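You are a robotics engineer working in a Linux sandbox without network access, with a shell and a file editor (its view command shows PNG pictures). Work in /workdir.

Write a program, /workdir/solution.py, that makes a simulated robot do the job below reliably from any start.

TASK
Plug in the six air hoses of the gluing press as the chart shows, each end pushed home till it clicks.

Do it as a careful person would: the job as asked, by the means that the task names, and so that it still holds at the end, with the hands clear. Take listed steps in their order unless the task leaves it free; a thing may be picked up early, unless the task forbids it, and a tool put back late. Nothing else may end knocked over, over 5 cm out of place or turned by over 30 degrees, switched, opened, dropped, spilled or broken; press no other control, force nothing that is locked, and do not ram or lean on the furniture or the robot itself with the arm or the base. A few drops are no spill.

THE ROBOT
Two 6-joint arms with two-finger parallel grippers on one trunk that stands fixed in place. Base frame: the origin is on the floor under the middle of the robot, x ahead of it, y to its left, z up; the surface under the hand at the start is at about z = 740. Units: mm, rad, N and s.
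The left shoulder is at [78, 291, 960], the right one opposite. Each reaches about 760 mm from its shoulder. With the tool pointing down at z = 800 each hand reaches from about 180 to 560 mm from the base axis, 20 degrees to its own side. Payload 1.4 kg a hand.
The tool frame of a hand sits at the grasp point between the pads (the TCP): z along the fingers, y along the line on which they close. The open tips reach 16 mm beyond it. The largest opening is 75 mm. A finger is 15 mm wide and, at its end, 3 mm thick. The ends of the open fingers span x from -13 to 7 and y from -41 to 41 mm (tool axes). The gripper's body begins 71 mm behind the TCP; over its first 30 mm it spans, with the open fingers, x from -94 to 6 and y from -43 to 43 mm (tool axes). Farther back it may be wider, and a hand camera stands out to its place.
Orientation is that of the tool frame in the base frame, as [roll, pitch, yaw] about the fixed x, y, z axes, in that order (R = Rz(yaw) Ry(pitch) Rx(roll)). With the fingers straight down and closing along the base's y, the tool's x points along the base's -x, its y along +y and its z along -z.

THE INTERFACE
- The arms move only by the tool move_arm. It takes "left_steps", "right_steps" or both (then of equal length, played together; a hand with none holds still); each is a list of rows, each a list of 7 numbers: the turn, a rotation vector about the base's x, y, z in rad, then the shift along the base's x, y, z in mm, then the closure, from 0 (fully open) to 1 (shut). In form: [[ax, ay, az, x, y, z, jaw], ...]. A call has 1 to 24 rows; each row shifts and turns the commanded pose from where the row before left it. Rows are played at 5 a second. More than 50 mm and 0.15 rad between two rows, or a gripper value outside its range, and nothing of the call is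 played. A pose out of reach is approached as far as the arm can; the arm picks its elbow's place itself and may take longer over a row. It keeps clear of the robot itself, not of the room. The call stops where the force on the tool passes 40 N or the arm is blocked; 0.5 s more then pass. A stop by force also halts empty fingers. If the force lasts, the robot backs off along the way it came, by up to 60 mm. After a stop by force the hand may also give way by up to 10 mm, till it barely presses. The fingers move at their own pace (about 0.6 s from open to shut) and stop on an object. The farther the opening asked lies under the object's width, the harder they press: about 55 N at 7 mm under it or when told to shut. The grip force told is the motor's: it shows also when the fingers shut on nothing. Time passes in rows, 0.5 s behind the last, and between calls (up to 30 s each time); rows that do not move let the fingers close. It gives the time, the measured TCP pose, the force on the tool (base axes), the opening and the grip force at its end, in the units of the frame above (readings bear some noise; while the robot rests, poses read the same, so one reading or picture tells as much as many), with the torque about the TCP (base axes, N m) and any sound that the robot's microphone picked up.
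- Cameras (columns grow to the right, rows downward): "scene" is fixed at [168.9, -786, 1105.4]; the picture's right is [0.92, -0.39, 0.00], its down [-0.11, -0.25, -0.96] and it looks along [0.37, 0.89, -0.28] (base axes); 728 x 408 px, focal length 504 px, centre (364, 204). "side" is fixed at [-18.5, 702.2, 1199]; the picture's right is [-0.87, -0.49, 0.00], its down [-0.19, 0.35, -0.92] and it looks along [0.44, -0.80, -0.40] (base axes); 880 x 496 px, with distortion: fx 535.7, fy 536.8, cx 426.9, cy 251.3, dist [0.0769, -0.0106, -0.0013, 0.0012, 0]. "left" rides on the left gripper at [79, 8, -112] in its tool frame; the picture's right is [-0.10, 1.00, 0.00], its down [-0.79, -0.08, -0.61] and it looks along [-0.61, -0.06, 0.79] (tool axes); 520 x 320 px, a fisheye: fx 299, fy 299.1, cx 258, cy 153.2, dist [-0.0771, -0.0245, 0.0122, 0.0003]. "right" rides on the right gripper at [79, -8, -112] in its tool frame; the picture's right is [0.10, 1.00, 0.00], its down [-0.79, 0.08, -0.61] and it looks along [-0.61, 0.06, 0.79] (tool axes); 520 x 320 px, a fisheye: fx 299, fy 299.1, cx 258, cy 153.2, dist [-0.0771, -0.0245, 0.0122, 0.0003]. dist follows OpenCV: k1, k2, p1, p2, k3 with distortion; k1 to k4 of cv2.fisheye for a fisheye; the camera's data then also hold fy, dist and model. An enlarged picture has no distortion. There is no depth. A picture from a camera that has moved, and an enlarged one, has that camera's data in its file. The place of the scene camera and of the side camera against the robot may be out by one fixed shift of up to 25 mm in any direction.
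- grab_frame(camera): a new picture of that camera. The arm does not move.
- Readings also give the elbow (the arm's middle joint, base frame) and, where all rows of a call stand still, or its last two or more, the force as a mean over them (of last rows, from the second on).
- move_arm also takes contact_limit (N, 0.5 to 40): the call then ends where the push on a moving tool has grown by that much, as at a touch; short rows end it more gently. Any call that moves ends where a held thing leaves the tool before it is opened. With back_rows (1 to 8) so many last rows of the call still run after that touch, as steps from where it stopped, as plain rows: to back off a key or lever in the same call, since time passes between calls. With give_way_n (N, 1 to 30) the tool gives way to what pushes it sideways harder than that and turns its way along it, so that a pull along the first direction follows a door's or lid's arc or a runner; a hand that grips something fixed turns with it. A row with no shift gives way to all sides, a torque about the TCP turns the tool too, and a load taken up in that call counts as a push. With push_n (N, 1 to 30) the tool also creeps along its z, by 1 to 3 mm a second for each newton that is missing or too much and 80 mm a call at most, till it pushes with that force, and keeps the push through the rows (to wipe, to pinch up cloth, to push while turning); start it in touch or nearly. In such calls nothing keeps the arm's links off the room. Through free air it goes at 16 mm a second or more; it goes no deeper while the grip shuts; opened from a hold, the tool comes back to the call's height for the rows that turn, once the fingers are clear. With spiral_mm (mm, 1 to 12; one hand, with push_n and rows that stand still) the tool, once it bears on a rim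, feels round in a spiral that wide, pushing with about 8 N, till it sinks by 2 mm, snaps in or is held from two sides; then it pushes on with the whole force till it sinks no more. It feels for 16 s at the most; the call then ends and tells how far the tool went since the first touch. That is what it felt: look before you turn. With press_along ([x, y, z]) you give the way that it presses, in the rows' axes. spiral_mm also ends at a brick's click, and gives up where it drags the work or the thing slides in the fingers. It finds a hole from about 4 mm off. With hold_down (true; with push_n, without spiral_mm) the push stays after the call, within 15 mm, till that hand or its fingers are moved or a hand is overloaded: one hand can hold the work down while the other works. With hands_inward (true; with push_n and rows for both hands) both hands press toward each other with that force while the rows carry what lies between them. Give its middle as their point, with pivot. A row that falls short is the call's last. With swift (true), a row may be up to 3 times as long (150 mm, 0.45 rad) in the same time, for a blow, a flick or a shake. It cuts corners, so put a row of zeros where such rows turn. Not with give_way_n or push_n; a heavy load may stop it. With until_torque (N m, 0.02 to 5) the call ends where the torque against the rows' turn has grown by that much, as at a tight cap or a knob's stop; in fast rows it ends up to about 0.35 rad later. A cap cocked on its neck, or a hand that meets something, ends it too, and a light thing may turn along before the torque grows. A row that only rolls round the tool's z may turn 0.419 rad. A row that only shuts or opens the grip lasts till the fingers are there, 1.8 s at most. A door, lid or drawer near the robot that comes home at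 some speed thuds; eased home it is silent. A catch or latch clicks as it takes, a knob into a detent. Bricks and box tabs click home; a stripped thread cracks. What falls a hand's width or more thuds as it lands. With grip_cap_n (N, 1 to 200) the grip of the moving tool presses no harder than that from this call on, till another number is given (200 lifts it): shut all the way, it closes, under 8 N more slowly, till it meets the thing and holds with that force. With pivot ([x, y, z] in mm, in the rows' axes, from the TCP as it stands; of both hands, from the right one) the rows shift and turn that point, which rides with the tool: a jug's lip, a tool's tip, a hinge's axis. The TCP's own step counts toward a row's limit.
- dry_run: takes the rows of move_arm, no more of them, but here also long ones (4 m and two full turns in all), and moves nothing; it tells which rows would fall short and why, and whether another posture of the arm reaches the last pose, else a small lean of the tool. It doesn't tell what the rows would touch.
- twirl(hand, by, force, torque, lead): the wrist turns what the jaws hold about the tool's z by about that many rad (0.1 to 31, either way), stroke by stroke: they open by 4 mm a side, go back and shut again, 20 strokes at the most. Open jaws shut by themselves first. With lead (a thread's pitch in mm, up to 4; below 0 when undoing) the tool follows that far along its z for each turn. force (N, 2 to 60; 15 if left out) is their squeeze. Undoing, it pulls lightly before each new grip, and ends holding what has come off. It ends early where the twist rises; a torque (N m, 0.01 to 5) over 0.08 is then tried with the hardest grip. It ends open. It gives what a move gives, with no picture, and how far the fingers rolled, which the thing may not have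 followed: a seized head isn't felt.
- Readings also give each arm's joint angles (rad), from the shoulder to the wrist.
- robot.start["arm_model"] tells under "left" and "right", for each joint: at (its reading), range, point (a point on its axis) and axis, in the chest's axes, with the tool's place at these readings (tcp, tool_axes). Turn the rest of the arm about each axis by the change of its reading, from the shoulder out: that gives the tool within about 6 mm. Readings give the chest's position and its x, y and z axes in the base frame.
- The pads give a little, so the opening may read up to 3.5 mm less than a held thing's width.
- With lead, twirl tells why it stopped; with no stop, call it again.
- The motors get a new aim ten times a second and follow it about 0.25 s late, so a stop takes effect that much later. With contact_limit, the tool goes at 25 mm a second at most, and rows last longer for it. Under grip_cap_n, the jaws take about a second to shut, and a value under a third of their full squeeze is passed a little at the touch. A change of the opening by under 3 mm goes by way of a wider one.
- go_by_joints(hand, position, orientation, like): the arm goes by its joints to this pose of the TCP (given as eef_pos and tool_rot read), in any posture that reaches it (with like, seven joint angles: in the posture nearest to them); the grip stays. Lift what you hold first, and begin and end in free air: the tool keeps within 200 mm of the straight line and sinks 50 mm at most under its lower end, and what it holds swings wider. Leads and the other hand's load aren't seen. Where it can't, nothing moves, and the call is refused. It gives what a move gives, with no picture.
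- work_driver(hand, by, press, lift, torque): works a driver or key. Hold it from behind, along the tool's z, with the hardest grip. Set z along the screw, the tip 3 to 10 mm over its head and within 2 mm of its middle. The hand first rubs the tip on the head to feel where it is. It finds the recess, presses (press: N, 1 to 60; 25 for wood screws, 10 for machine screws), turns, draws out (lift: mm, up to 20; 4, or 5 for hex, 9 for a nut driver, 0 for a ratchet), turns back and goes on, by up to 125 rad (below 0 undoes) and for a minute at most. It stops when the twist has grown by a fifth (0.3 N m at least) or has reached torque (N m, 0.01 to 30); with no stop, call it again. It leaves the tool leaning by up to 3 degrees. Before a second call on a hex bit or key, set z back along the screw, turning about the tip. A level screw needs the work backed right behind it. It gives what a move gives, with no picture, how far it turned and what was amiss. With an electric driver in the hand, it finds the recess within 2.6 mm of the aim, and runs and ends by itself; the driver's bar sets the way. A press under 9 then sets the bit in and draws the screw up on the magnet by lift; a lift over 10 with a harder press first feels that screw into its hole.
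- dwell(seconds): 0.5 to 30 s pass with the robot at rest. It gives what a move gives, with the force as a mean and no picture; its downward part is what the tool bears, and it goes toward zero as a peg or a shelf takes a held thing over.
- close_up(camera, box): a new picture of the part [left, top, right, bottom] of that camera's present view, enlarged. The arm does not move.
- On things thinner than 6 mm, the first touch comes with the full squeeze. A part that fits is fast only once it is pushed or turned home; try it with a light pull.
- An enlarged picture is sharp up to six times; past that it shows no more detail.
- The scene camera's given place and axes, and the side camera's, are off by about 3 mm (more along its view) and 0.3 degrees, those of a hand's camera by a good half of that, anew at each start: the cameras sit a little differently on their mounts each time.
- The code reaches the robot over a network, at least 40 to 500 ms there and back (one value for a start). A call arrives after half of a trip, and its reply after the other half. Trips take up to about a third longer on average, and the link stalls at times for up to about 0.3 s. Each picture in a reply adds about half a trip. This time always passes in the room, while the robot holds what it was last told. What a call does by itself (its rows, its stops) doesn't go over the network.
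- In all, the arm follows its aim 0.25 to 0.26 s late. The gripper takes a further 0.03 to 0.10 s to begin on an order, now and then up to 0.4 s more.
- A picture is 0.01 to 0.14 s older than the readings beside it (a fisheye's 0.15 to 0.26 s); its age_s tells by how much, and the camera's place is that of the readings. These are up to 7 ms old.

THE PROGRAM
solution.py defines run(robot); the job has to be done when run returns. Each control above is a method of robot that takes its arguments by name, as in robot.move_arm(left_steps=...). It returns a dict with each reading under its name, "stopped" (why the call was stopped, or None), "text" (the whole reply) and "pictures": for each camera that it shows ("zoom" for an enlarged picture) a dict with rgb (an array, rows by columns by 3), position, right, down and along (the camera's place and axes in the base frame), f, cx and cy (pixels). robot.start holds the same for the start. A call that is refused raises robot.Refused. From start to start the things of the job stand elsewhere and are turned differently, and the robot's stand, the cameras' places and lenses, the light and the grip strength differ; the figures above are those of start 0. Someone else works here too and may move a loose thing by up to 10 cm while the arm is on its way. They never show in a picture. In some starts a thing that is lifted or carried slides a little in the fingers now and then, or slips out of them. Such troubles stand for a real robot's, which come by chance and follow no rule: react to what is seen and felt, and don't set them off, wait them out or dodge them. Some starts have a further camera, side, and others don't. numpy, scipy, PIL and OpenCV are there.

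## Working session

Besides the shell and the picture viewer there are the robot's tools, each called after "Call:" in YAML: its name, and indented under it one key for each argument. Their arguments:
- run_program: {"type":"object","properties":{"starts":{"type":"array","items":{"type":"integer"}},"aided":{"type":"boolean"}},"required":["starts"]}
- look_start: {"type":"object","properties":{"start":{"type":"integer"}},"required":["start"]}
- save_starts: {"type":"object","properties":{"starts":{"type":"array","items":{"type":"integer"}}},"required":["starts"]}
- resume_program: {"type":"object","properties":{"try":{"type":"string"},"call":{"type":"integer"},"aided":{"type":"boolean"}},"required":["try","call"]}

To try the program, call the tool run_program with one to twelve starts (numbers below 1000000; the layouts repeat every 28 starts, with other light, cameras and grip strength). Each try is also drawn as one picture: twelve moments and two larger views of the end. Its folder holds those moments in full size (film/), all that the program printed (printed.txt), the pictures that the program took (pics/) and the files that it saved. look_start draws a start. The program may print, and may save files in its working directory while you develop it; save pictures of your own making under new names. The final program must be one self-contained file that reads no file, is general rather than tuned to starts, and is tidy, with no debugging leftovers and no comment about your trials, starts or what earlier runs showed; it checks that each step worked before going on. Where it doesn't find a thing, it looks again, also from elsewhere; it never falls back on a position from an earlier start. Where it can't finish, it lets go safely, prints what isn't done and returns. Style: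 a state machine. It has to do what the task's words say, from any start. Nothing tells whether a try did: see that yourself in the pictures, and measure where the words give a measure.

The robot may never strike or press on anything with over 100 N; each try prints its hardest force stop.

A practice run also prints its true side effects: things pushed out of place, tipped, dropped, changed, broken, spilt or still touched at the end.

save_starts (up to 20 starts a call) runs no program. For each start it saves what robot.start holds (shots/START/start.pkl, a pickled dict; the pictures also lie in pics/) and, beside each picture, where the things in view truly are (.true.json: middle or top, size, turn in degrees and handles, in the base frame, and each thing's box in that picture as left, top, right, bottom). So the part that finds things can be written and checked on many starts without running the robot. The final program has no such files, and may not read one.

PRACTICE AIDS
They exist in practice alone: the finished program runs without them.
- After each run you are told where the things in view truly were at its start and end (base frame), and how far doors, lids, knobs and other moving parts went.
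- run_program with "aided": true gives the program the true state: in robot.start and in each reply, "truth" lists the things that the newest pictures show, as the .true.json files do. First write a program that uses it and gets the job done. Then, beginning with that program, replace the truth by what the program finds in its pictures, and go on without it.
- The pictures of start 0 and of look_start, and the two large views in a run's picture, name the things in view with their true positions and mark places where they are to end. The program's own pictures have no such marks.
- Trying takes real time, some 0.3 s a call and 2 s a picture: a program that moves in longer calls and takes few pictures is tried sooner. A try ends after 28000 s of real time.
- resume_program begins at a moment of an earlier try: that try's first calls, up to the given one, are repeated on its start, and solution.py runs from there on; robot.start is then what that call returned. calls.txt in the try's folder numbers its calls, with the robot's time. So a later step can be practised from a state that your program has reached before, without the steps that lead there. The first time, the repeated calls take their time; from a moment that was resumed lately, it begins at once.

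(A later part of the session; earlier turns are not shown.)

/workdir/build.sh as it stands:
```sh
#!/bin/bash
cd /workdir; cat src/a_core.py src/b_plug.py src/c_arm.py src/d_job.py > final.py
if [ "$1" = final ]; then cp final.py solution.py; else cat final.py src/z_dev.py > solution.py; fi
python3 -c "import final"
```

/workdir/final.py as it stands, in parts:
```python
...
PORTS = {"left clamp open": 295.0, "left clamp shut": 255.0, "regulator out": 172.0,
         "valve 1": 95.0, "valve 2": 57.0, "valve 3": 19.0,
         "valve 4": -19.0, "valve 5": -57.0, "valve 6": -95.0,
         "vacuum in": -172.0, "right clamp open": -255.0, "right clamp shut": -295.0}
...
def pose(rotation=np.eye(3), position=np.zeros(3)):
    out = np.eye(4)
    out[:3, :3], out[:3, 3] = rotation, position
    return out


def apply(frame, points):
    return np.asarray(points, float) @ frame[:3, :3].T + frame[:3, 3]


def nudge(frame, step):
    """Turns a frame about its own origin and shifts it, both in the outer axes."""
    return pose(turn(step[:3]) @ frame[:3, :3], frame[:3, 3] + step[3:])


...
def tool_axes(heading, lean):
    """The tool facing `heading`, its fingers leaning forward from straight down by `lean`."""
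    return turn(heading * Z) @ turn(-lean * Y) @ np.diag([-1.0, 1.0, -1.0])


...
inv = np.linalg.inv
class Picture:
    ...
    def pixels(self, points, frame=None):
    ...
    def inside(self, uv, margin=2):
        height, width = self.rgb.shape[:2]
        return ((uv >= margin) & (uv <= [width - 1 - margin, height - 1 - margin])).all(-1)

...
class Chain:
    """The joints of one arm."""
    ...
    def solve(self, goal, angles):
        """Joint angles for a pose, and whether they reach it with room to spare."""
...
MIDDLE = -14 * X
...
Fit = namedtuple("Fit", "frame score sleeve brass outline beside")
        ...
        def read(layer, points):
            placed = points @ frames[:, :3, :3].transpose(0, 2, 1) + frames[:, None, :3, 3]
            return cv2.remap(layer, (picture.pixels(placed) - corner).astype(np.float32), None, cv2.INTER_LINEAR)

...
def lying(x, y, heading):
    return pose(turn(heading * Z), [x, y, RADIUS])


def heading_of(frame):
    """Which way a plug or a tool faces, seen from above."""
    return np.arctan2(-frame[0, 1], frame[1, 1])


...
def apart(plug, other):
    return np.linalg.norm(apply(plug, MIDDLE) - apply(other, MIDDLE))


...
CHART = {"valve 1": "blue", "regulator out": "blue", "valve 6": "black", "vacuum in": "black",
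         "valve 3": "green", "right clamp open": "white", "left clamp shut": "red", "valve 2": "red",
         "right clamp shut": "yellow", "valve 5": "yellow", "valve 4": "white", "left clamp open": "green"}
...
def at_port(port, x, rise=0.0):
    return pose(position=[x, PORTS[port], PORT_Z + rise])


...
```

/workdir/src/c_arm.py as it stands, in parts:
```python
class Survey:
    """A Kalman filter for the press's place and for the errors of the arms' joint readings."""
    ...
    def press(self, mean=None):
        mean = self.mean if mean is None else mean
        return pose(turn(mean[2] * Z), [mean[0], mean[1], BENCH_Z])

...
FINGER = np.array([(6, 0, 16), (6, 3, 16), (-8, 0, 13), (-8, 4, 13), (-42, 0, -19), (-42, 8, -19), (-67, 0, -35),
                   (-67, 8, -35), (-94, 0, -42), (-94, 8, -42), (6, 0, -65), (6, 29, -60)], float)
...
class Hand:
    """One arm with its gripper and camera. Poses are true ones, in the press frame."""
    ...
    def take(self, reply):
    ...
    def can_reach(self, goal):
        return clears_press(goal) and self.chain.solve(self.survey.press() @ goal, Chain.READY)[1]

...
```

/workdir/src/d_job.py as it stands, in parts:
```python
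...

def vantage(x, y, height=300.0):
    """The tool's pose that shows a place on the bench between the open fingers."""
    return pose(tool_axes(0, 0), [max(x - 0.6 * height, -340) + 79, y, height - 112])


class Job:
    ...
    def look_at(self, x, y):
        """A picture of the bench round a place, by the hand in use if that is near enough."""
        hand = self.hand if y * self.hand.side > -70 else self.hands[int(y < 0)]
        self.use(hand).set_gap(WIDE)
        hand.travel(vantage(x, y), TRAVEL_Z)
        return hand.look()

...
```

Call:
run_program:
  starts: [28,31,38,45]
  aided: true

```text
start 28: the program crashed; ended at 0 s after 0 calls; force stops 0; side effects: none; picture: runs/011_start28/film.png
truly, at the start (base frame, mm): yellow air hose middle [297.0, 329.0, 743.0]; yellow hose plug middle [422.0, 289.0, 747.0], turned -120.0 degrees; yellow hose plug middle [395.0, 242.0, 747.0], turned -120.0 degrees; blue air hose middle [351.0, 191.0, 743.0]; blue hose plug middle [474.0, 236.0, 747.0], turned -82.0 degrees; blue hose plug middle [482.0, 183.0, 747.0], turned -82.0 degrees; green air hose middle [356.0, 82.0, 743.0]; green hose plug middle [485.0, 65.0, 747.0], turned -109.0 degrees; green hose plug middle [467.0, 14.0, 747.0], turned -109.0 degrees; black air hose middle [353.0, -12.0, 743.0]; black hose plug middle [477.0, -53.0, 747.0], turned -120.0 degrees; black hose plug middle [450.0, -99.0, 747.0], turned -120.0 degrees; red air hose middle [351.0, -168.0, 743.0]; red hose plug middle [481.0, -153.0, 747.0], turned -95.0 degrees; red hose plug middle [476.0, -206.0, 747.0], turned -95.0 degrees; white air hose middle [341.0, -286.0, 743.0]
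truly, at the end (base frame, mm): yellow air hose middle [297.0, 329.0, 743.0]; yellow hose plug middle [422.0, 289.0, 747.0], turned -120.0 degrees; yellow hose plug middle [395.0, 242.0, 747.0], turned -120.0 degrees; blue air hose middle [351.0, 191.0, 743.0]; blue hose plug middle [474.0, 236.0, 747.0], turned -82.0 degrees; blue hose plug middle [482.0, 183.0, 747.0], turned -82.0 degrees; green air hose middle [356.0, 82.0, 743.0]; green hose plug middle [485.0, 65.0, 747.0], turned -109.0 degrees; green hose plug middle [467.0, 14.0, 747.0], turned -109.0 degrees; black air hose middle [353.0, -12.0, 743.0]; black hose plug middle [477.0, -53.0, 747.0], turned -120.0 degrees; black hose plug middle [450.0, -99.0, 747.0], turned -120.0 degrees; red air hose middle [351.0, -168.0, 743.0]; red hose plug middle [481.0, -153.0, 747.0], turned -95.0 degrees; red hose plug middle [476.0, -206.0, 747.0], turned -95.0 degrees; white air hose middle [341.0, -286.0, 743.0]
Traceback (most recent call last):
  File "solution.py", line 911, in run
    Job(Proxy(robot)).run()
    ~~~~~~~~~~~~~~~~~~~~~^^
  File "solution.py", line 904, in _run
    state=state()
  File "solution.py", line 681, in get_bearings
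    self.park(self.hands[1])
    ~~~~~~~~~^^^^^^^^^^^^^^^
  File "solution.py", line 652, in park
    hand.travel(pose(tool_axes(0, 0.2), [-250, 400 * hand.side, 220]), 150)
    ~~~~~~~~~~~^^^^^^^^^^^^^^^^^^^^^^^^^^^^^^^^^^^^^^^^^^^^^^^^^^^^^^^^^^^^
  File "solution.py", line 553, in travel
    return self.go(ends[0], *[halfway] * (abs(turned) > 2), ends[1], goal, pace=pace)
                             ~~~~~~~~~~^~~~~~~~~~~~~~~~~~~
TypeError: can't multiply sequence by non-int of type 'numpy.bool'

start 31: the program crashed; ended at 0 s after 0 calls; force stops 0; side effects: none; picture: runs/011_start31/film.png
truly, at the start (base frame, mm): yellow air hose middle [370.0, 356.0, 743.0]; yellow hose plug middle [498.0, 334.0, 747.0], turned -112.0 degrees; yellow hose plug middle [478.0, 284.0, 747.0], turned -112.0 degrees; blue air hose middle [295.0, 185.0, 743.0]; blue hose plug middle [426.0, 181.0, 747.0], turned -104.0 degrees; blue hose plug middle [412.0, 128.0, 747.0], turned -104.0 degrees; green air hose middle [348.0, 60.0, 743.0]; green hose plug middle [479.0, 56.0, 747.0], turned -104.0 degrees; green hose plug middle [466.0, 4.0, 747.0], turned -104.0 degrees; black air hose middle [358.0, -90.0, 743.0]; black hose plug middle [484.0, -56.0, 747.0], turned -87.0 degrees; black hose plug middle [487.0, -110.0, 747.0], turned -87.0 degrees; red air hose middle [286.0, -235.0, 743.0]; red hose plug middle [381.0, -145.0, 747.0], turned -59.0 degrees; red hose plug middle [409.0, -191.0, 747.0], turned -59.0 degrees; white air hose middle [306.0, -341.0, 743.0]
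truly, at the end (base frame, mm): yellow air hose middle [370.0, 356.0, 743.0]; yellow hose plug middle [498.0, 334.0, 747.0], turned -112.0 degrees; yellow hose plug middle [478.0, 284.0, 747.0], turned -112.0 degrees; blue air hose middle [295.0, 185.0, 743.0]; blue hose plug middle [426.0, 181.0, 747.0], turned -104.0 degrees; blue hose plug middle [412.0, 128.0, 747.0], turned -104.0 degrees; green air hose middle [348.0, 60.0, 743.0]; green hose plug middle [479.0, 56.0, 747.0], turned -104.0 degrees; green hose plug middle [466.0, 4.0, 747.0], turned -104.0 degrees; black air hose middle [358.0, -90.0, 743.0]; black hose plug middle [484.0, -56.0, 747.0], turned -87.0 degrees; black hose plug middle [487.0, -110.0, 747.0], turned -87.0 degrees; red air hose middle [286.0, -235.0, 743.0]; red hose plug middle [381.0, -145.0, 747.0], turned -59.0 degrees; red hose plug middle [409.0, -191.0, 747.0], turned -59.0 degrees; white air hose middle [306.0, -341.0, 743.0]
Traceback (most recent call last):
  File "solution.py", line 911, in run
    Job(Proxy(robot)).run()
    ~~~~~~~~~~~~~~~~~~~~~^^
  File "solution.py", line 904, in _run
    state=state()
  File "solution.py", line 681, in get_bearings
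    self.park(self.hands[1])
    ~~~~~~~~~^^^^^^^^^^^^^^^
  File "solution.py", line 652, in park
    hand.travel(pose(tool_axes(0, 0.2), [-250, 400 * hand.side, 220]), 150)
    ~~~~~~~~~~~^^^^^^^^^^^^^^^^^^^^^^^^^^^^^^^^^^^^^^^^^^^^^^^^^^^^^^^^^^^^
  File "solution.py", line 553, in travel
    return self.go(ends[0], *[halfway] * (abs(turned) > 2), ends[1], goal, pace=pace)
                             ~~~~~~~~~~^~~~~~~~~~~~~~~~~~~
TypeError: can't multiply sequence by non-int of type 'numpy.bool'

start 38: the program crashed; ended at 0 s after 0 calls; force stops 0; side effects: none; picture: runs/011_start38/film.png
truly, at the start (base frame, mm): yellow air hose middle [286.0, 237.0, 744.0]; yellow hose plug middle [380.0, 330.0, 747.0], turned -57.0 degrees; yellow hose plug middle [406.0, 281.0, 747.0], turned -58.0 degrees; blue air hose middle [279.0, 151.0, 744.0]; blue hose plug middle [397.0, 189.0, 747.0], turned -85.0 degrees; blue hose plug middle [415.0, 142.0, 747.0], turned -83.0 degrees; green air hose middle [355.0, 9.0, 743.0]; green hose plug middle [469.0, 72.0, 747.0], turned -73.0 degrees; green hose plug middle [485.0, 20.0, 747.0], turned -73.0 degrees; black air hose middle [365.0, -108.0, 743.0]; black hose plug middle [489.0, -70.0, 747.0], turned -85.0 degrees; black hose plug middle [494.0, -123.0, 747.0], turned -85.0 degrees; red air hose middle [353.0, -189.0, 743.0]; red hose plug middle [481.0, -163.0, 747.0], turned -91.0 degrees; red hose plug middle [480.0, -217.0, 747.0], turned -91.0 degrees; white air hose middle [307.0, -355.0, 743.0]
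truly, at the end (base frame, mm): yellow air hose middle [286.0, 237.0, 744.0]; yellow hose plug middle [380.0, 330.0, 747.0], turned -57.0 degrees; yellow hose plug middle [406.0, 281.0, 747.0], turned -58.0 degrees; blue air hose middle [279.0, 151.0, 744.0]; blue hose plug middle [397.0, 189.0, 747.0], turned -85.0 degrees; blue hose plug middle [415.0, 142.0, 747.0], turned -83.0 degrees; green air hose middle [355.0, 9.0, 743.0]; green hose plug middle [469.0, 72.0, 747.0], turned -73.0 degrees; green hose plug middle [485.0, 20.0, 747.0], turned -73.0 degrees; black air hose middle [365.0, -108.0, 743.0]; black hose plug middle [489.0, -70.0, 747.0], turned -85.0 degrees; black hose plug middle [494.0, -123.0, 747.0], turned -85.0 degrees; red air hose middle [353.0, -189.0, 743.0]; red hose plug middle [481.0, -163.0, 747.0], turned -91.0 degrees; red hose plug middle [480.0, -217.0, 747.0], turned -91.0 degrees; white air hose middle [307.0, -355.0, 743.0]
Traceback (most recent call last):
  File "solution.py", line 911, in run
    Job(Proxy(robot)).run()
    ~~~~~~~~~~~~~~~~~~~~~^^
  File "solution.py", line 904, in _run
    state=state()
  File "solution.py", line 681, in get_bearings
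    self.park(self.hands[1])
    ~~~~~~~~~^^^^^^^^^^^^^^^
  File "solution.py", line 652, in park
    hand.travel(pose(tool_axes(0, 0.2), [-250, 400 * hand.side, 220]), 150)
    ~~~~~~~~~~~^^^^^^^^^^^^^^^^^^^^^^^^^^^^^^^^^^^^^^^^^^^^^^^^^^^^^^^^^^^^
  File "solution.py", line 553, in travel
    return self.go(ends[0], *[halfway] * (abs(turned) > 2), ends[1], goal, pace=pace)
                             ~~~~~~~~~~^~~~~~~~~~~~~~~~~~~
TypeError: can't multiply sequence by non-int of type 'numpy.bool'

start 45: the program crashed; ended at 0 s after 0 calls; force stops 0; side effects: none; picture: runs/011_start45/film.png
truly, at the start (base frame, mm): yellow air hose middle [275.0, 346.0, 743.0]; yellow hose plug middle [405.0, 328.0, 747.0], turned -110.0 degrees; yellow hose plug middle [386.0, 277.0, 747.0], turned -110.0 degrees; blue air hose middle [327.0, 176.0, 743.0]; blue hose plug middle [452.0, 213.0, 747.0], turned -85.0 degrees; blue hose plug middle [457.0, 160.0, 747.0], turned -85.0 degrees; green air hose middle [301.0, 46.0, 744.0]; green hose plug middle [430.0, 84.0, 747.0], turned -83.0 degrees; green hose plug middle [425.0, 33.0, 747.0], turned -82.0 degrees; black air hose middle [334.0, -11.0, 744.0]; black hose plug middle [463.0, -26.0, 747.0], turned -105.0 degrees; black hose plug middle [447.0, -78.0, 747.0], turned -110.0 degrees; red air hose middle [311.0, -210.0, 743.0]; red hose plug middle [426.0, -150.0, 747.0], turned -74.0 degrees; red hose plug middle [441.0, -202.0, 747.0], turned -74.0 degrees; white air hose middle [333.0, -319.0, 743.0]
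truly, at the end (base frame, mm): yellow air hose middle [275.0, 346.0, 743.0]; yellow hose plug middle [405.0, 328.0, 747.0], turned -110.0 degrees; yellow hose plug middle [386.0, 277.0, 747.0], turned -110.0 degrees; blue air hose middle [327.0, 176.0, 743.0]; blue hose plug middle [452.0, 213.0, 747.0], turned -85.0 degrees; blue hose plug middle [457.0, 160.0, 747.0], turned -85.0 degrees; green air hose middle [301.0, 46.0, 744.0]; green hose plug middle [430.0, 84.0, 747.0], turned -83.0 degrees; green hose plug middle [425.0, 33.0, 747.0], turned -82.0 degrees; black air hose middle [334.0, -11.0, 744.0]; black hose plug middle [463.0, -26.0, 747.0], turned -105.0 degrees; black hose plug middle [447.0, -78.0, 747.0], turned -110.0 degrees; red air hose middle [311.0, -210.0, 743.0]; red hose plug middle [426.0, -150.0, 747.0], turned -74.0 degrees; red hose plug middle [441.0, -202.0, 747.0], turned -74.0 degrees; white air hose middle [333.0, -319.0, 743.0]
Traceback (most recent call last):
  File "solution.py", line 911, in run
    Job(Proxy(robot)).run()
    ~~~~~~~~~~~~~~~~~~~~~^^
  File "solution.py", line 904, in _run
    state=state()
  File "solution.py", line 681, in get_bearings
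    self.park(self.hands[1])
    ~~~~~~~~~^^^^^^^^^^^^^^^
  File "solution.py", line 652, in park
    hand.travel(pose(tool_axes(0, 0.2), [-250, 400 * hand.side, 220]), 150)
    ~~~~~~~~~~~^^^^^^^^^^^^^^^^^^^^^^^^^^^^^^^^^^^^^^^^^^^^^^^^^^^^^^^^^^^^
  File "solution.py", line 553, in travel
    return self.go(ends[0], *[halfway] * (abs(turned) > 2), ends[1], goal, pace=pace)
                             ~~~~~~~~~~^~~~~~~~~~~~~~~~~~~
TypeError: can't multiply sequence by non-int of type 'numpy.bool'
```

```bash
cd /workdir && sed -i 's/\*\[halfway\] \* (abs(turned) > 2), ends\[1\]/*([halfway] if abs(turned) > 2 else []), ends[1]/' src/c_arm.py && ./build.sh && cat > mock.py <<'EOF'
"Kinematic stand-in for the robot, to smoke-test the state machine."
import sys,os,pickle,numpy as np,copy
seed=int(sys.argv[1]) if len(sys.argv)>1 else 0; wild=float(sys.argv[2]) if len(sys.argv)>2 else 0
os.makedirs('/workdir/tmp/mock',exist_ok=True); os.chdir('/workdir/tmp/mock')
G={}; src=open('/workdir/final.py').read(); exec(compile(src,'/workdir/final.py','exec'),G); globals().update({k:v for k,v in G.items() if not k.startswith('__')})
rng=np.random.default_rng(seed)
W=Survey().press()
PL=[dict(c=c,f=lying(rng.uniform(-170,-40),y+d,rng.uniform(-.6,.6)+(rng.uniform(-3,3) if rng.random()<wild else 0)),port=None) for c,y in dict(yellow=300,blue=190,green=60,black=-50,red=-190,white=-290).items() for d in(-26,26)]
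class R:
    class Refused(Exception): pass
    def __init__(s):
        s.start=pickle.load(open('/workdir/shots/0/start.pkl','rb')); s.st=dict(s.start); s.t=0; s.held={}
        s.h={n:Hand(s,n,Survey()) for n in('left','right')}
    def move_arm(s,contact_limit=None,**kw):
        (k,rows),=kw.items(); n=k[:-6]; h=s.h[n]; f=h.told; assert 1<=len(rows)<=24; st=s.st=dict(s.st,stopped=None,pictures={}); st.pop('heard',None)
        for r in rows:
            assert np.linalg.norm(r[:3])<=.15 and np.linalg.norm(r[3:6])<=50 and 0<=r[6]<=1,r
            f=nudge(f,np.array(r[:6])); q,ok=h.chain.solve(f@inv(h.slack),h.angles); h.angles=q
            if not ok: print('unreachable',n,f[:3,3].round())
            T=h.tool
            if contact_limit and apply(T,FINGER)[:,2].min()<0: st['stopped']='touch'; break
            if n in s.held:
                p,rel=s.held[n]; p['f']=T@rel
                if p['f'][0,3]>-2 and not p['port']: p['port']=min(PORTS,key=lambda k:abs(PORTS[k]-p['f'][1,3])); st['heard']='snap'
        gap=75*(1-r[6]); T=h.tool
        if gap<10 and n not in s.held:
            for p in PL:
                if np.linalg.norm(apply(p['f'],MIDDLE)-apply(T,[0,0,8]))<12 and rng.random()>wild/3: s.held[n]=(p,inv(T)@p['f'])
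        if n in s.held and (gap>15 or rng.random()<wild/20):
            p,_=s.held.pop(n); p['f']=at_port(p['port'],-1.5) if p['port'] else lying(min(p['f'][0,3],-25),p['f'][1,3],heading_of(p['f']))
        a=np.zeros(7); a[Chain.USED]=h.angles; s.t+=.2*len(rows)+.9
        st.update({n+'_eef_pos':f[:3,3],n+'_tool_rot':Rotation.from_matrix(f[:3,:3]).as_euler('xyz'),n+'_joint angles':a,n+'_finger_gap':14.6 if n in s.held else gap,'time_s':s.t}); h.take(st)
        return st
    def grab_frame(s,camera): return dict(s.st,pictures={camera:s.start['pictures'][camera]})
    def close_up(s,camera,box):
        assert 0<=box[0]<box[2]<=520 and 0<=box[1]<box[3]<=320,box
        return dict(s.st,pictures={'zoom':dict(s.start['pictures'][camera],model=None)})
G['sight_press']=lambda *a:None
G['bench_colour']=lambda p:np.array([120.,120,120])
G['find_plugs']=lambda p,c,*a,**k:[q['f'] for q in PL if q['c']==c and not q['port'] and p.inside(p.pixels(q['f'][:3,3]),40)]
def _fit(p,c,f,*a,**k):
    q=min((q for q in PL if q['c']==c),key=lambda q:apart(q['f'],f)); ok=apart(q['f'],f)<12
    return Fit(q['f'] if ok else f,*(np.array([1.5,.7,.6,.5,.05])*ok))
G['fit_plug']=_fit
exec(open('/workdir/src/z_dev.py').read(),G)
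r=R(); G['run'](r); print('t',round(r.t),[(p['c'],p['port']) for p in PL if CHART.get(p['port'])!=p['c']])
EOF
python3 mock.py 0 2>&1 | tail -8; grep -E '^[A-Z]' tmp/mock/log.txt | cut -d' ' -f1-4 | tr '\n' ';' | cut -c1-1500; python3 mock.py 1 0.5 2>&1 | tail -8
```

```text
t 407 []
GET_BEARINGS None None try;CHOOSE_END None None try;FIND_PLUG valve 1 blue;PLAN valve 1 blue;HOVER valve 1 blue;PICK_UP valve 1 blue;CARRY valve 1 blue;LINE_UP valve 1 blue;PUSH valve 1 blue;CHOOSE_END valve 1 blue;FIND_PLUG regulator out blue;PLAN regulator out blue;HOVER regulator out blue;PICK_UP regulator out blue;CARRY regulator out blue;LINE_UP regulator out blue;PUSH regulator out blue;CHOOSE_END regulator out blue;FIND_PLUG valve 6 black;PLAN valve 6 black;HOVER valve 6 black;PICK_UP valve 6 black;CARRY valve 6 black;LINE_UP valve 6 black;PUSH valve 6 black;CHOOSE_END valve 6 black;FIND_PLUG vacuum in black;PLAN vacuum in black;HOVER vacuum in black;PICK_UP vacuum in black;CARRY vacuum in black;LINE_UP vacuum in black;PUSH vacuum in black;CHOOSE_END vacuum in black;FIND_PLUG valve 3 green;PLAN valve 3 green;HOVER valve 3 green;PICK_UP valve 3 green;CARRY valve 3 green;LINE_UP valve 3 green;PUSH valve 3 green;CHOOSE_END valve 3 green;FIND_PLUG right clamp open;PLAN right clamp open;HOVER right clamp open;PICK_UP right clamp open;CARRY right clamp open;LINE_UP right clamp open;PUSH right clamp open;CHOOSE_END right clamp open;FIND_PLUG left clamp shut;PLAN left clamp shut;PLAN_RELAY left clamp shut;HOVER left clamp shut;PICK_UP left clamp shut;RELAY left clamp shut;CHOOSE_END left clamp shut;FIND_PLUG valve 2 red;PLAN valve 2 red;HOVER valve 2 red;PICK_UP valve 2 red;CARRY valve 2 red;LINE_UP valve 2 red;PUSH valve 2 red;CHOOSE_END valve 2 red;FIND_PLUG left clamp shut;
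unreachable left [346. -60. 930.]
unreachable left [346. -60. 930.]
Not done: the yellow hose is not plugged into right clamp shut.
Not done: the white hose is not plugged into valve 4.
t 489 [('yellow', None), ('white', None)]
```

```bash
cd /workdir && python3 - <<'EOF'
c=open('src/d_job.py').read()
c=c.replace("""        hand = self.hand if y * self.hand.side > -70 else self.hands[int(y < 0)]
""","""        hand = self.hand if y * self.hand.side > -70 and self.hand.can_reach(vantage(x, y)) else self.hands[int(y < 0)]
""")
c=c.replace("    return pose(tool_axes(0, 0), [max(x - 0.6 * height, -340) + 79, y, height - 112])","    return pose(tool_axes(0, 0.1), [np.clip(x - 110, -280, -170), y, 185])").replace("def vantage(x, y, height=300.0):","def vantage(x, y):")
open('src/d_job.py','w').write(c)
EOF
./build.sh; python3 mock.py 2 | tail -5; python3 mock.py 1 0.5 | tail -4
```

```text
t 390 []
Not done: the yellow hose is not plugged into right clamp shut.
Not done: the white hose is not plugged into valve 4.
t 486 [('yellow', None), ('white', None)]
```

Call:
run_program:
  starts: [28,31,38,45]
  aided: true

```text
start 28: the program ran to its end; ended at 451 s after 339 calls; force stops 0; side effects: none; picture: runs/012_start28/film.png
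truly, at the start (base frame, mm): yellow air hose middle [297.0, 329.0, 743.0]; yellow hose plug middle [422.0, 289.0, 747.0], turned -120.0 degrees; yellow hose plug middle [395.0, 242.0, 747.0], turned -120.0 degrees; blue air hose middle [351.0, 191.0, 743.0]; blue hose plug middle [474.0, 236.0, 747.0], turned -82.0 degrees; blue hose plug middle [482.0, 183.0, 747.0], turned -82.0 degrees; green air hose middle [356.0, 82.0, 743.0]; green hose plug middle [485.0, 65.0, 747.0], turned -109.0 degrees; green hose plug middle [467.0, 14.0, 747.0], turned -109.0 degrees; black air hose middle [353.0, -12.0, 743.0]; black hose plug middle [477.0, -53.0, 747.0], turned -120.0 degrees; black hose plug middle [450.0, -99.0, 747.0], turned -120.0 degrees; red air hose middle [351.0, -168.0, 743.0]; red hose plug middle [481.0, -153.0, 747.0], turned -95.0 degrees; red hose plug middle [476.0, -206.0, 747.0], turned -95.0 degrees; white air hose middle [341.0, -286.0, 743.0]
truly, at the end (base frame, mm): yellow air hose middle [413.0, -178.0, 758.0]; yellow hose plug middle [526.0, -67.0, 772.0], turned -90.0 degrees; yellow hose plug middle [526.0, -305.0, 772.0], turned -90.0 degrees; blue air hose middle [404.0, 120.0, 751.0]; blue hose plug middle [526.0, 162.0, 772.0], turned -90.0 degrees; blue hose plug middle [526.0, 85.0, 771.0], turned -89.0 degrees; green air hose middle [420.0, 147.0, 756.0]; green hose plug middle [526.0, 285.0, 771.0], turned -90.0 degrees; green hose plug middle [526.0, 9.0, 772.0], turned -90.0 degrees; black air hose middle [401.0, -143.0, 752.0]; black hose plug middle [526.0, -105.0, 772.0], turned -90.0 degrees; black hose plug middle [526.0, -182.0, 772.0], turned -90.0 degrees; red air hose middle [408.0, 142.0, 756.0]; red hose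 plug middle [526.0, 245.0, 772.0], turned -90.0 degrees; red hose plug middle [526.0, 47.0, 772.0], turned -89.0 degrees; white air hose middle [414.0, -155.0, 757.0]

start 31: the program ran to its end; ended at 629 s after 528 calls; force stops 0; side effects: none; picture: runs/012_start31/film.png
truly, at the start (base frame, mm): yellow air hose middle [370.0, 356.0, 743.0]; yellow hose plug middle [498.0, 334.0, 747.0], turned -112.0 degrees; yellow hose plug middle [478.0, 284.0, 747.0], turned -112.0 degrees; blue air hose middle [295.0, 185.0, 743.0]; blue hose plug middle [426.0, 181.0, 747.0], turned -104.0 degrees; blue hose plug middle [412.0, 128.0, 747.0], turned -104.0 degrees; green air hose middle [348.0, 60.0, 743.0]; green hose plug middle [479.0, 56.0, 747.0], turned -104.0 degrees; green hose plug middle [466.0, 4.0, 747.0], turned -104.0 degrees; black air hose middle [358.0, -90.0, 743.0]; black hose plug middle [484.0, -56.0, 747.0], turned -87.0 degrees; black hose plug middle [487.0, -110.0, 747.0], turned -87.0 degrees; red air hose middle [286.0, -235.0, 743.0]; red hose plug middle [381.0, -145.0, 747.0], turned -59.0 degrees; red hose plug middle [409.0, -191.0, 747.0], turned -59.0 degrees; white air hose middle [306.0, -341.0, 743.0]
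truly, at the end (base frame, mm): yellow air hose middle [383.0, -21.0, 751.0]; yellow hose plug middle [525.0, -67.0, 772.0], turned -91.0 degrees; yellow hose plug middle [423.0, -115.0, 747.0], turned -120.0 degrees; blue air hose middle [401.0, 131.0, 753.0]; blue hose plug middle [526.0, 162.0, 772.0], turned -90.0 degrees; blue hose plug middle [526.0, 85.0, 772.0], turned -91.0 degrees; green air hose middle [421.0, 51.0, 750.0]; green hose plug middle [519.0, 38.0, 747.0], turned 142.0 degrees; green hose plug middle [526.0, 8.0, 772.0], turned -88.0 degrees; black air hose middle [450.0, -68.0, 755.0]; black hose plug middle [526.0, -105.0, 772.0], turned -90.0 degrees; black hose plug middle [525.0, -181.0, 772.0], turned -92.0 degrees; red air hose middle [444.0, 91.0, 762.0]; red hose plug middle [526.0, 245.0, 772.0], turned -89.0 degrees; red hose plug middle [526.0, 47.0, 772.0], turned -92.0 degrees; white air hose middle [446.0, -150.0, 761.0]
Not done: the yellow hose is not plugged into right clamp shut.
Not done: the green hose is not plugged into left clamp open.

start 38: the program ran to its end; ended at 708 s after 516 calls; force stops 4, the hardest at 54 N; side effects: none; picture: runs/012_start38/film.png
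truly, at the start (base frame, mm): yellow air hose middle [286.0, 237.0, 744.0]; yellow hose plug middle [380.0, 330.0, 747.0], turned -57.0 degrees; yellow hose plug middle [406.0, 281.0, 747.0], turned -58.0 degrees; blue air hose middle [279.0, 151.0, 744.0]; blue hose plug middle [397.0, 189.0, 747.0], turned -85.0 degrees; blue hose plug middle [415.0, 142.0, 747.0], turned -83.0 degrees; green air hose middle [355.0, 9.0, 743.0]; green hose plug middle [469.0, 72.0, 747.0], turned -73.0 degrees; green hose plug middle [485.0, 20.0, 747.0], turned -73.0 degrees; black air hose middle [365.0, -108.0, 743.0]; black hose plug middle [489.0, -70.0, 747.0], turned -85.0 degrees; black hose plug middle [494.0, -123.0, 747.0], turned -85.0 degrees; red air hose middle [353.0, -189.0, 743.0]; red hose plug middle [481.0, -163.0, 747.0], turned -91.0 degrees; red hose plug middle [480.0, -217.0, 747.0], turned -91.0 degrees; white air hose middle [307.0, -355.0, 743.0]
truly, at the end (base frame, mm): yellow air hose middle [480.0, -126.0, 771.0]; yellow hose plug middle [526.0, -67.0, 772.0], turned -91.0 degrees; yellow hose plug middle [526.0, -304.0, 772.0], turned -93.0 degrees; blue air hose middle [484.0, 84.0, 782.0]; blue hose plug middle [525.0, 162.0, 772.0], turned -91.0 degrees; blue hose plug middle [526.0, 85.0, 772.0], turned -90.0 degrees; green air hose middle [421.0, 145.0, 756.0]; green hose plug middle [526.0, 285.0, 772.0], turned -90.0 degrees; green hose plug middle [526.0, 9.0, 772.0], turned -90.0 degrees; black air hose middle [402.0, -137.0, 750.0]; black hose plug middle [526.0, -105.0, 772.0], turned -90.0 degrees; black hose plug middle [526.0, -182.0, 772.0], turned -90.0 degrees; red air hose middle [408.0, 187.0, 753.0]; red hose plug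 middle [508.0, 304.0, 747.0], turned -63.0 degrees; red hose plug middle [515.0, 89.0, 750.0], turned -132.0 degrees; white air hose middle [413.0, -147.0, 758.0]

start 45: the program ran to its end; ended at 602 s after 467 calls; force stops 0; side effects: none; picture: runs/012_start45/film.png
truly, at the start (base frame, mm): yellow air hose middle [275.0, 346.0, 743.0]; yellow hose plug middle [405.0, 328.0, 747.0], turned -110.0 degrees; yellow hose plug middle [386.0, 277.0, 747.0], turned -110.0 degrees; blue air hose middle [327.0, 176.0, 743.0]; blue hose plug middle [452.0, 213.0, 747.0], turned -85.0 degrees; blue hose plug middle [457.0, 160.0, 747.0], turned -85.0 degrees; green air hose middle [301.0, 46.0, 744.0]; green hose plug middle [430.0, 84.0, 747.0], turned -83.0 degrees; green hose plug middle [425.0, 33.0, 747.0], turned -82.0 degrees; black air hose middle [334.0, -11.0, 744.0]; black hose plug middle [463.0, -26.0, 747.0], turned -105.0 degrees; black hose plug middle [447.0, -78.0, 747.0], turned -110.0 degrees; red air hose middle [311.0, -210.0, 743.0]; red hose plug middle [426.0, -150.0, 747.0], turned -74.0 degrees; red hose plug middle [441.0, -202.0, 747.0], turned -74.0 degrees; white air hose middle [333.0, -319.0, 743.0]
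truly, at the end (base frame, mm): yellow air hose middle [385.0, -27.0, 753.0]; yellow hose plug middle [526.0, -67.0, 772.0], turned -91.0 degrees; yellow hose plug middle [467.0, -68.0, 747.0], turned -86.0 degrees; blue air hose middle [402.0, 137.0, 753.0]; blue hose plug middle [526.0, 162.0, 772.0], turned -90.0 degrees; blue hose plug middle [526.0, 85.0, 772.0], turned -90.0 degrees; green air hose middle [427.0, 125.0, 757.0]; green hose plug middle [526.0, 285.0, 772.0], turned -90.0 degrees; green hose plug middle [526.0, 9.0, 772.0], turned -90.0 degrees; black air hose middle [438.0, -74.0, 758.0]; black hose plug middle [526.0, -105.0, 772.0], turned -91.0 degrees; black hose plug middle [525.0, -182.0, 772.0], turned -91.0 degrees; red air hose middle [416.0, 126.0, 760.0]; red hose plug middle [526.0, 245.0, 772.0], turned -90.0 degrees; red hose plug middle [526.0, 47.0, 772.0], turned -90.0 degrees; white air hose middle [443.0, -144.0, 765.0]
Not done: the yellow hose is not plugged into right clamp shut.
```

```bash
cd /workdir && cat > seq.py <<'EOF'
import sys,re
for d in sys.argv[1:]:
    print('==',d); line=''
    for l in open(d+'/log.txt'):
        m=re.match(r'([A-Z_]+) (.*) (\w+) try (\d+) t=(\d+) n=(\d+)',l)
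        if m:
            st=m[1]
            if st=='CHOOSE_END': 
                if line and (not line.endswith('plan hover pick_up carry line_up push*') or '-v' in sys.argv): print(line)
                line=''; continue
            if not line: line=f'{m[2]} {m[3]} #{m[4]} t{m[5]} n{m[6]}:'
            line+=' '+st.lower()
        elif 'snap' in l and l.startswith('   '): line+='*'
        elif 'stopped' in l and 'changed by as much' not in l: line+='!'
        elif l.startswith(('END','TIME')): print(line,'\n',l.strip()[:110])
EOF
python3 seq.py runs/012_start*
```

```text
== runs/012_start28
None None #0 t0 n0: get_bearings
right clamp shut yellow #1 t290 n217: find_plug plan plan_relay hover pick_up relay
left clamp open green #1 t448 n338: finish 
 END open [] {'valve 1': 1, 'regulator out': 1, 'valve 6': 1, 'vacuum in': 1, 'valve 3': 1, 'right clamp open':
== runs/012_start31
None None #0 t0 n0: get_bearings
valve 1 blue #1 t36 n10: find_plug plan hover pick_up carry line_up push line_up push line_up push line_up push relay
valve 1 blue #2 t136 n102: find_plug plan hover pick_up carry line_up push line_up push line_up push*
right clamp open white #1 t270 n230: find_plug plan hover pick_up carry line_up push line_up push*
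left clamp shut red #1 t307 n266: find_plug plan plan_relay hover pick_up relay
valve 2 red #1 t328 n281: find_plug plan hover pick_up carry line_up push line_up push*
left clamp shut red #2 t368 n319: find_plug plan hover pick_up carry line_up push line_up push*
right clamp shut yellow #1 t412 n358: find_plug plan plan_relay hover pick_up relay
right clamp shut yellow #2 t471 n401: find_plug plan plan_relay
right clamp shut yellow #3 t482 n406: find_plug plan plan_relay
right clamp shut yellow #4 t488 n410: find_plug plan plan_relay
right clamp shut yellow #5 t494 n414: find_plug plan plan_relay
right clamp shut yellow #6 t500 n418: find_plug plan plan_relay
right clamp shut yellow #7 t505 n422: find_plug plan plan_relay
right clamp shut yellow #8 t510 n426: find_plug plan plan_relay
valve 4 white #1 t516 n430: find_plug plan hover pick_up carry line_up push line_up push line_up push line_up push*
left clamp open green #1 t562 n479: find_plug plan hover
left clamp open green #2 t575 n487: find_plug plan hover pick_up
left clamp open green #3 t592 n501: find_plug plan plan_relay
left clamp open green #4 t600 n507: find_plug plan plan_relay
left clamp open green #5 t605 n511: find_plug plan plan_relay
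left clamp open green #6 t610 n515: find_plug plan plan_relay
left clamp open green #7 t615 n519: find_plug plan plan_relay
left clamp open green #8 t621 n523: find_plug plan plan_relay
left clamp open green #8 t625 n527: finish 
 END open ['right clamp shut', 'left clamp open'] {'valve 1': 2, 'regulator out': 1, 'valve 6': 1, 'vacuum in':
== runs/012_start38
None None #0 t0 n0: get_bearings
valve 1 blue #1 t36 n10: find_plug plan hover pick_up carry line_up push line_up push line_up push line_up push relay
left clamp shut red #1 t341 n249: find_plug plan hover pick_up carry line_up push line_up push*
right clamp shut yellow #1 t433 n320: find_plug plan plan_relay hover pick_up relay
right clamp shut yellow #2 t504 n364: find_plug plan hover pick_up carry! line_up
left clamp open green #1 t601 n433: find_plug plan hover pick_up carry! line_up! push line_up!!! push line_up! push line_up push relay
left clamp open green #2 t705 n515: finish 
 END open [] {'valve 1': 2, 'regulator out': 1, 'valve 6': 1, 'vacuum in': 1, 'valve 3': 1, 'right clamp open':
== runs/012_start45
None None #0 t0 n0: get_bearings
vacuum in black #1 t136 n87: find_plug plan hover pick_up carry line_up push line_up push line_up push line_up push relay
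left clamp shut red #1 t329 n261: find_plug plan plan_relay hover pick_up relay
right clamp shut yellow #1 t418 n330: find_plug plan plan_relay hover pick_up relay
right clamp shut yellow #2 t479 n373: find_plug plan plan_relay
right clamp shut yellow #3 t490 n378: find_plug plan plan_relay
right clamp shut yellow #4 t496 n382: find_plug plan plan_relay
right clamp shut yellow #5 t501 n386: find_plug plan plan_relay
right clamp shut yellow #6 t507 n390: find_plug plan plan_relay
right clamp shut yellow #7 t513 n394: find_plug plan plan_relay
right clamp shut yellow #8 t518 n398: find_plug plan plan_relay
valve 4 white #1 t524 n402: find_plug plan hover pick_up carry line_up push line_up push*
left clamp open green #1 t599 n466: finish 
 END open ['right clamp shut'] {'valve 1': 1, 'regulator out': 1, 'valve 6': 1, 'vacuum in': 2, 'valve 3': 1, '
```

View /workdir/runs/012_start31/film.png

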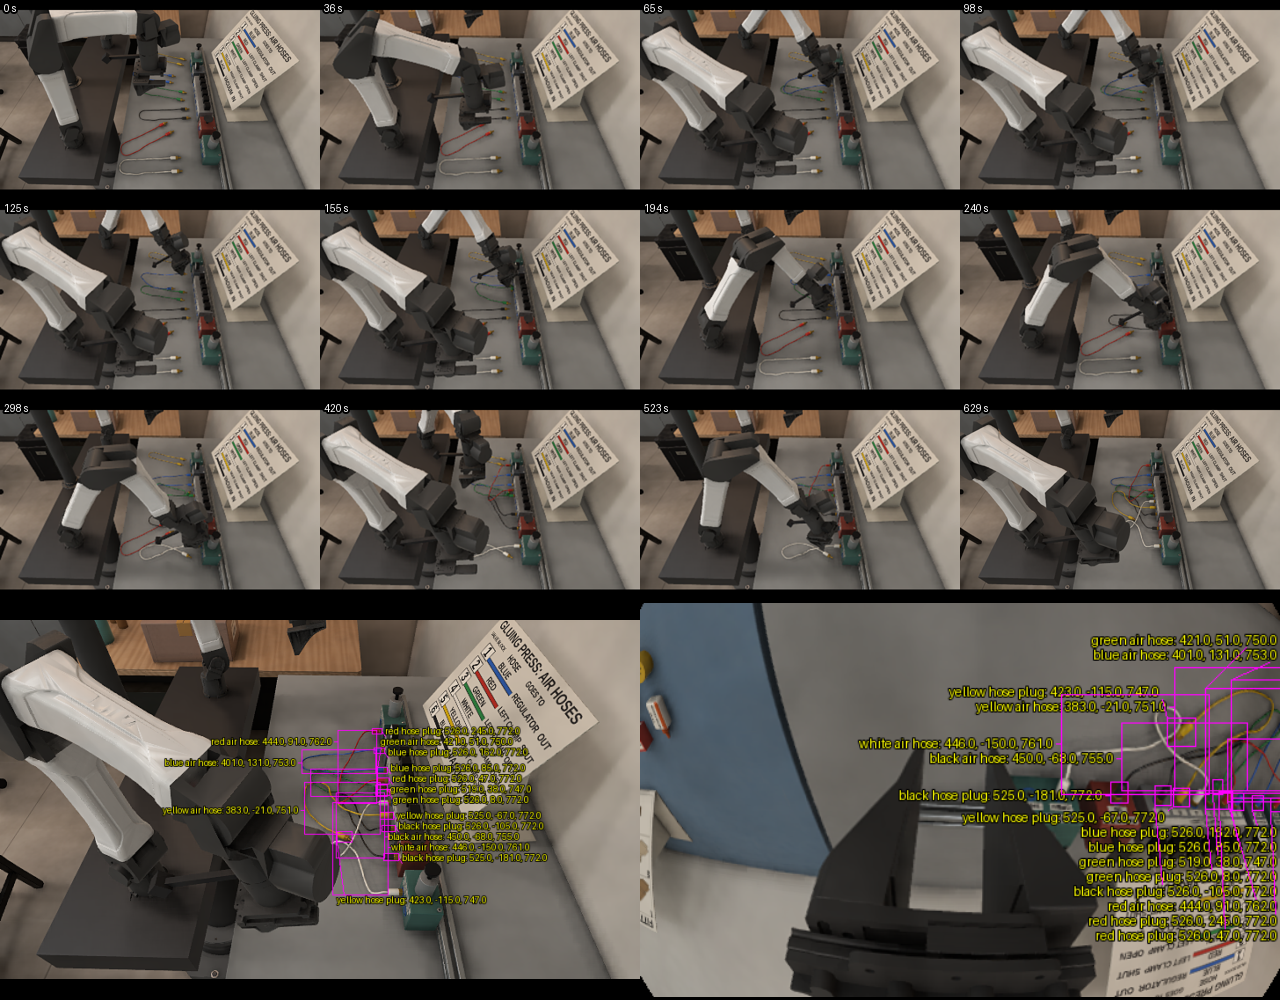

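```bash
cd /workdir && for d in runs/012_start*; do ls -l --time-style=+%H:%M $d/log.txt $d/solution.py | awk '{printf "%s ",$6}'; echo; done; awk '/^FIND_PLUG valve 1 blue try 1/{p=1} /^PUSH/{n++} n==3{exit} p' runs/012_start31/log.txt | sed -E 's/  +/ /g' | cut -c1-210
```

```text
19:57 19:39 
20:12 19:39 
20:16 19:39 
20:12 19:39 
FIND_PLUG valve 1 blue try 1 t=36 n=10 
 11 45s r 7 [ 1.5 -5.8 0.6 -31.5 -164.2 34.8] at [-250.2 -402.8 216.8] F [-1.6 0. -0.5] gap 75.3 
 12 47s l 9 [ 1.3 6.5 -0.6 26.6 -232.8 -33.5] at [-219.2 160.1 183. ] F [ 0.8 -0.6 0.6] gap 75.2 
 look 13 left sighted True offset [ 0.1 -0.1 0.1 -0.2 -0.4 -0.4]
 found 13 blue (-114.6 136.5 7.0 h-15 p0) (-101.4 189.2 7.0 h-15 p0) [-102 189 7 h-14 t90] [-116 136 7 h-14 t90]
PLAN valve 1 blue try 1 t=47 n=13 
HOVER valve 1 blue try 1 t=47 n=13 
 14 51s l 8 [ -4.4 -33.9 -14.5 60.7 -10.4 -123.9] at [-157.6 147.1 65.2] F [ 0.2 -0.2 1.3] gap 26.5 
 look 15 left sighted True offset [-0. 0.2 -0.1 1.3 0.4 -0.2]
 fit 16 blue (-114.6 136.5 7.0 h-15 p0) -> (-113.4 136.9 7.0 h-14 p0) [162 75 58 49 5] [-102 189 7 h-14 t90] [-116 136 7 h-14 t90]
PICK_UP valve 1 blue try 1 t=51 n=16 
 17 52s l 2 [ -0. 0. -0.1 25.6 -6.5 -39.3] at [-138.7 144.4 24.2] F [-1.5 0.9 1.1] gap 26.5 
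 18 53s l 1 [-0.3 0.1 0.2 2.1 -1.7 -1. ] at [-135.2 142.7 23.9] F [-2.4 0.1 1.4] gap 26.5 
 19 55s l 8 [ 0. 0. 0. 0. 0. -16.] at [-135.3 141.5 17.7] F [-3. 2.7 2.2] gap 26.4 stopped in row 5 (left hand): the force on the tool changed by as much as was asked; the c
 20 56s l 1 [0. 0. 0. 0. 0. 0.] at [-134.9 141. 18.2] F [0.4 0.2 0.4] gap 14.5 
CARRY valve 1 blue try 1 t=56 n=20 
 21 58s l 9 [ 1. -0.1 14.2 74.8 -45.3 31.5] at [-63.6 96.8 52. ] F [-1.1 0.7 1. ] gap 14.5 
LINE_UP valve 1 blue try 1 t=58 n=21 
 22 59s l 1 [ -0.3 0.1 0.4 19.6 -1.9 -11.1] at [-43.1 93.1 39.5] F [-2.9 1.9 1.7] gap 14.5 
 look 23 left sighted True offset [-0. 0.2 0.3 2. -0.8 -0.6]
 fit 24 blue (-24.2 90.9 29.1 h0 p0) -> (-23.5 90.9 26.1 h0 p0) [149 61 32 55 11] [-100 193 7 h2 t90] [-24 90 26 h-1 t90]
 25 60s l 1 [-0.1 0.1 -0.1 7.6 4. 6.5] at [-38.4 95.8 44.4] F [-0.2 -0.5 -1.1] gap 14.4 
 26 61s l 1 [-0.2 0.2 -0.4 -0.1 -0.7 0.5] at [-38.4 94.6 44.3] F [-1.8 0.5 -1.1] gap 14.4 
PUSH valve 1 blue try 1 t=61 n=26 
 27 62s l 2 [ 0. 0. 0. 8. -0.1 0. ] at [-35.3 95.6 43. ] F [-5.1 0.9 0.4] gap 14.4 
 28 63s l 2 [-0.1 -1.7 0.5 4.5 -1. 1.1] at [-35.2 95.4 41.1] F [-3.7 0. 1.6] gap 14.4 
 29 64s l 4 [-0. 2.8 -1. -9.5 1.7 -4.2] at [-35.7 95.8 41.3] F [-1.4 0.9 0.5] gap 14.4 
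 30 65s l 1 [ 0.1 0. 0. -15. 0.2 0.1] at [-51.2 97.5 40. ] F [ 2.5 -1.5 -0.8] gap 14.4 
LINE_UP valve 1 blue try 1 t=65 n=30 
 31 66s l 1 [ 0.1 -1.8 0.8 6.9 -2.3 3.8] at [-43.9 93.7 46.2] F [-2. 1.5 0.3] gap 14.4 
 look 32 left sighted True offset [-0.1 0.4 -0. 1.9 1.2 1. ]
 fit 33 blue (-20.6 96.5 31.8 h0 p-0) -> (-19.9 96.1 31.9 h-0 p1) [162 67 33 59 11] [-100 194 7 h3 t90] [-20 95 34 h0 t90]
 34 68s l 1 [ 0.3 -0.1 -0.2 3.9 -1.2 0.6] at [-39.3 94.4 44.7] F [-0.5 0. 1.8] gap 14.4 
 35 68s l 1 [ 0.1 0.4 -0.2 0. 1. -0.1] at [-40. 96. 44.2] F [-1. 0.9 0. ] gap 14.4 
 36 69s l 1 [ 0.2 0.2 -0.2 0.7 -0.6 0.4] at [-38.1 94.7 45.3] F [-2.6 1.1 0.5] gap 14.4 
 37 70s l 1 [-0.1 0.2 0. -1.2 0.8 -0.6] at [-37.7 95.6 45.7] F [-2.1 1.1 0.7] gap 14.4 
PUSH valve 1 blue try 1 t=70 n=37 
 38 71s l 2 [ 0. 0. 0. 8. -0.1 0. ] at [-35. 97.5 43.3] F [-5.8 0.5 0.6] gap 14.4 
 39 72s l 2 [-0.2 -1.6 0.3 4.5 -1.8 2.2] at [-34.8 96.9 42.6] F [-3.6 1.5 1.6] gap 14.4 
 40 73s l 2 [-0.2 -1.3 0.3 4.5 -1.3 2.9] at [-34.6 96.4 42.8] F [-2.9 0.1 1.5] gap 14.4 
 41 74s l 2 [-0.7 -0.8 0.2 4.5 -0.8 2.8] at [-33.9 96.8 42.8] F [-7.7 2.1 0.2] gap 14.4 
 42 75s l 4 [ 1.7 4.8 -1. -17.8 5. -10.7] at [-35.1 97.2 41.2] F [-2.2 1.3 0.9] gap 14.4 
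 43 76s l 1 [ 0.1 0. 0. -15. 0.2 0.1] at [-51. 97.1 37.6] F [ 2. -0.4 -1.4] gap 14.4 
LINE_UP valve 1 blue try 1 t=76 n=43 
 44 77s l 1 [-0.9 -2.1 0.5 6. -1.7 6. ] at [-46.1 96.2 45.3] F [ 2.6 -0.3 -2.3] gap 14.4 
 look 45 left sighted True offset [-0.1 0.3 0.1 1.2 -0. 1.2]
 fit 46 blue (-22.2 94.6 33.2 h-0 p0) -> (-21.6 94.5 32.9 h-0 p1) [163 69 34 59 11] [-99 196 7 h8 t90] [-24 94 34 h0 t90]
 47 78s l 1 [-0.4 0. 0.2 5.6 0.4 -0.2] at [-38.1 94.7 47.4] F [-2.7 1. 0.3] gap 14.4 
 48 79s l 1 [ 0. 0.7 -0.2 -2. 0.8 -2.4] at [-39. 96.5 44.8] F [-0.1 0.1 -0.1] gap 14.4 
 49 80s l 1 [-0.1 0.4 -0.3 -0.9 -1. 0.1] at [-39.5 95.8 44.8] F [-1.8 1.3 1.3] gap 14.4 
```

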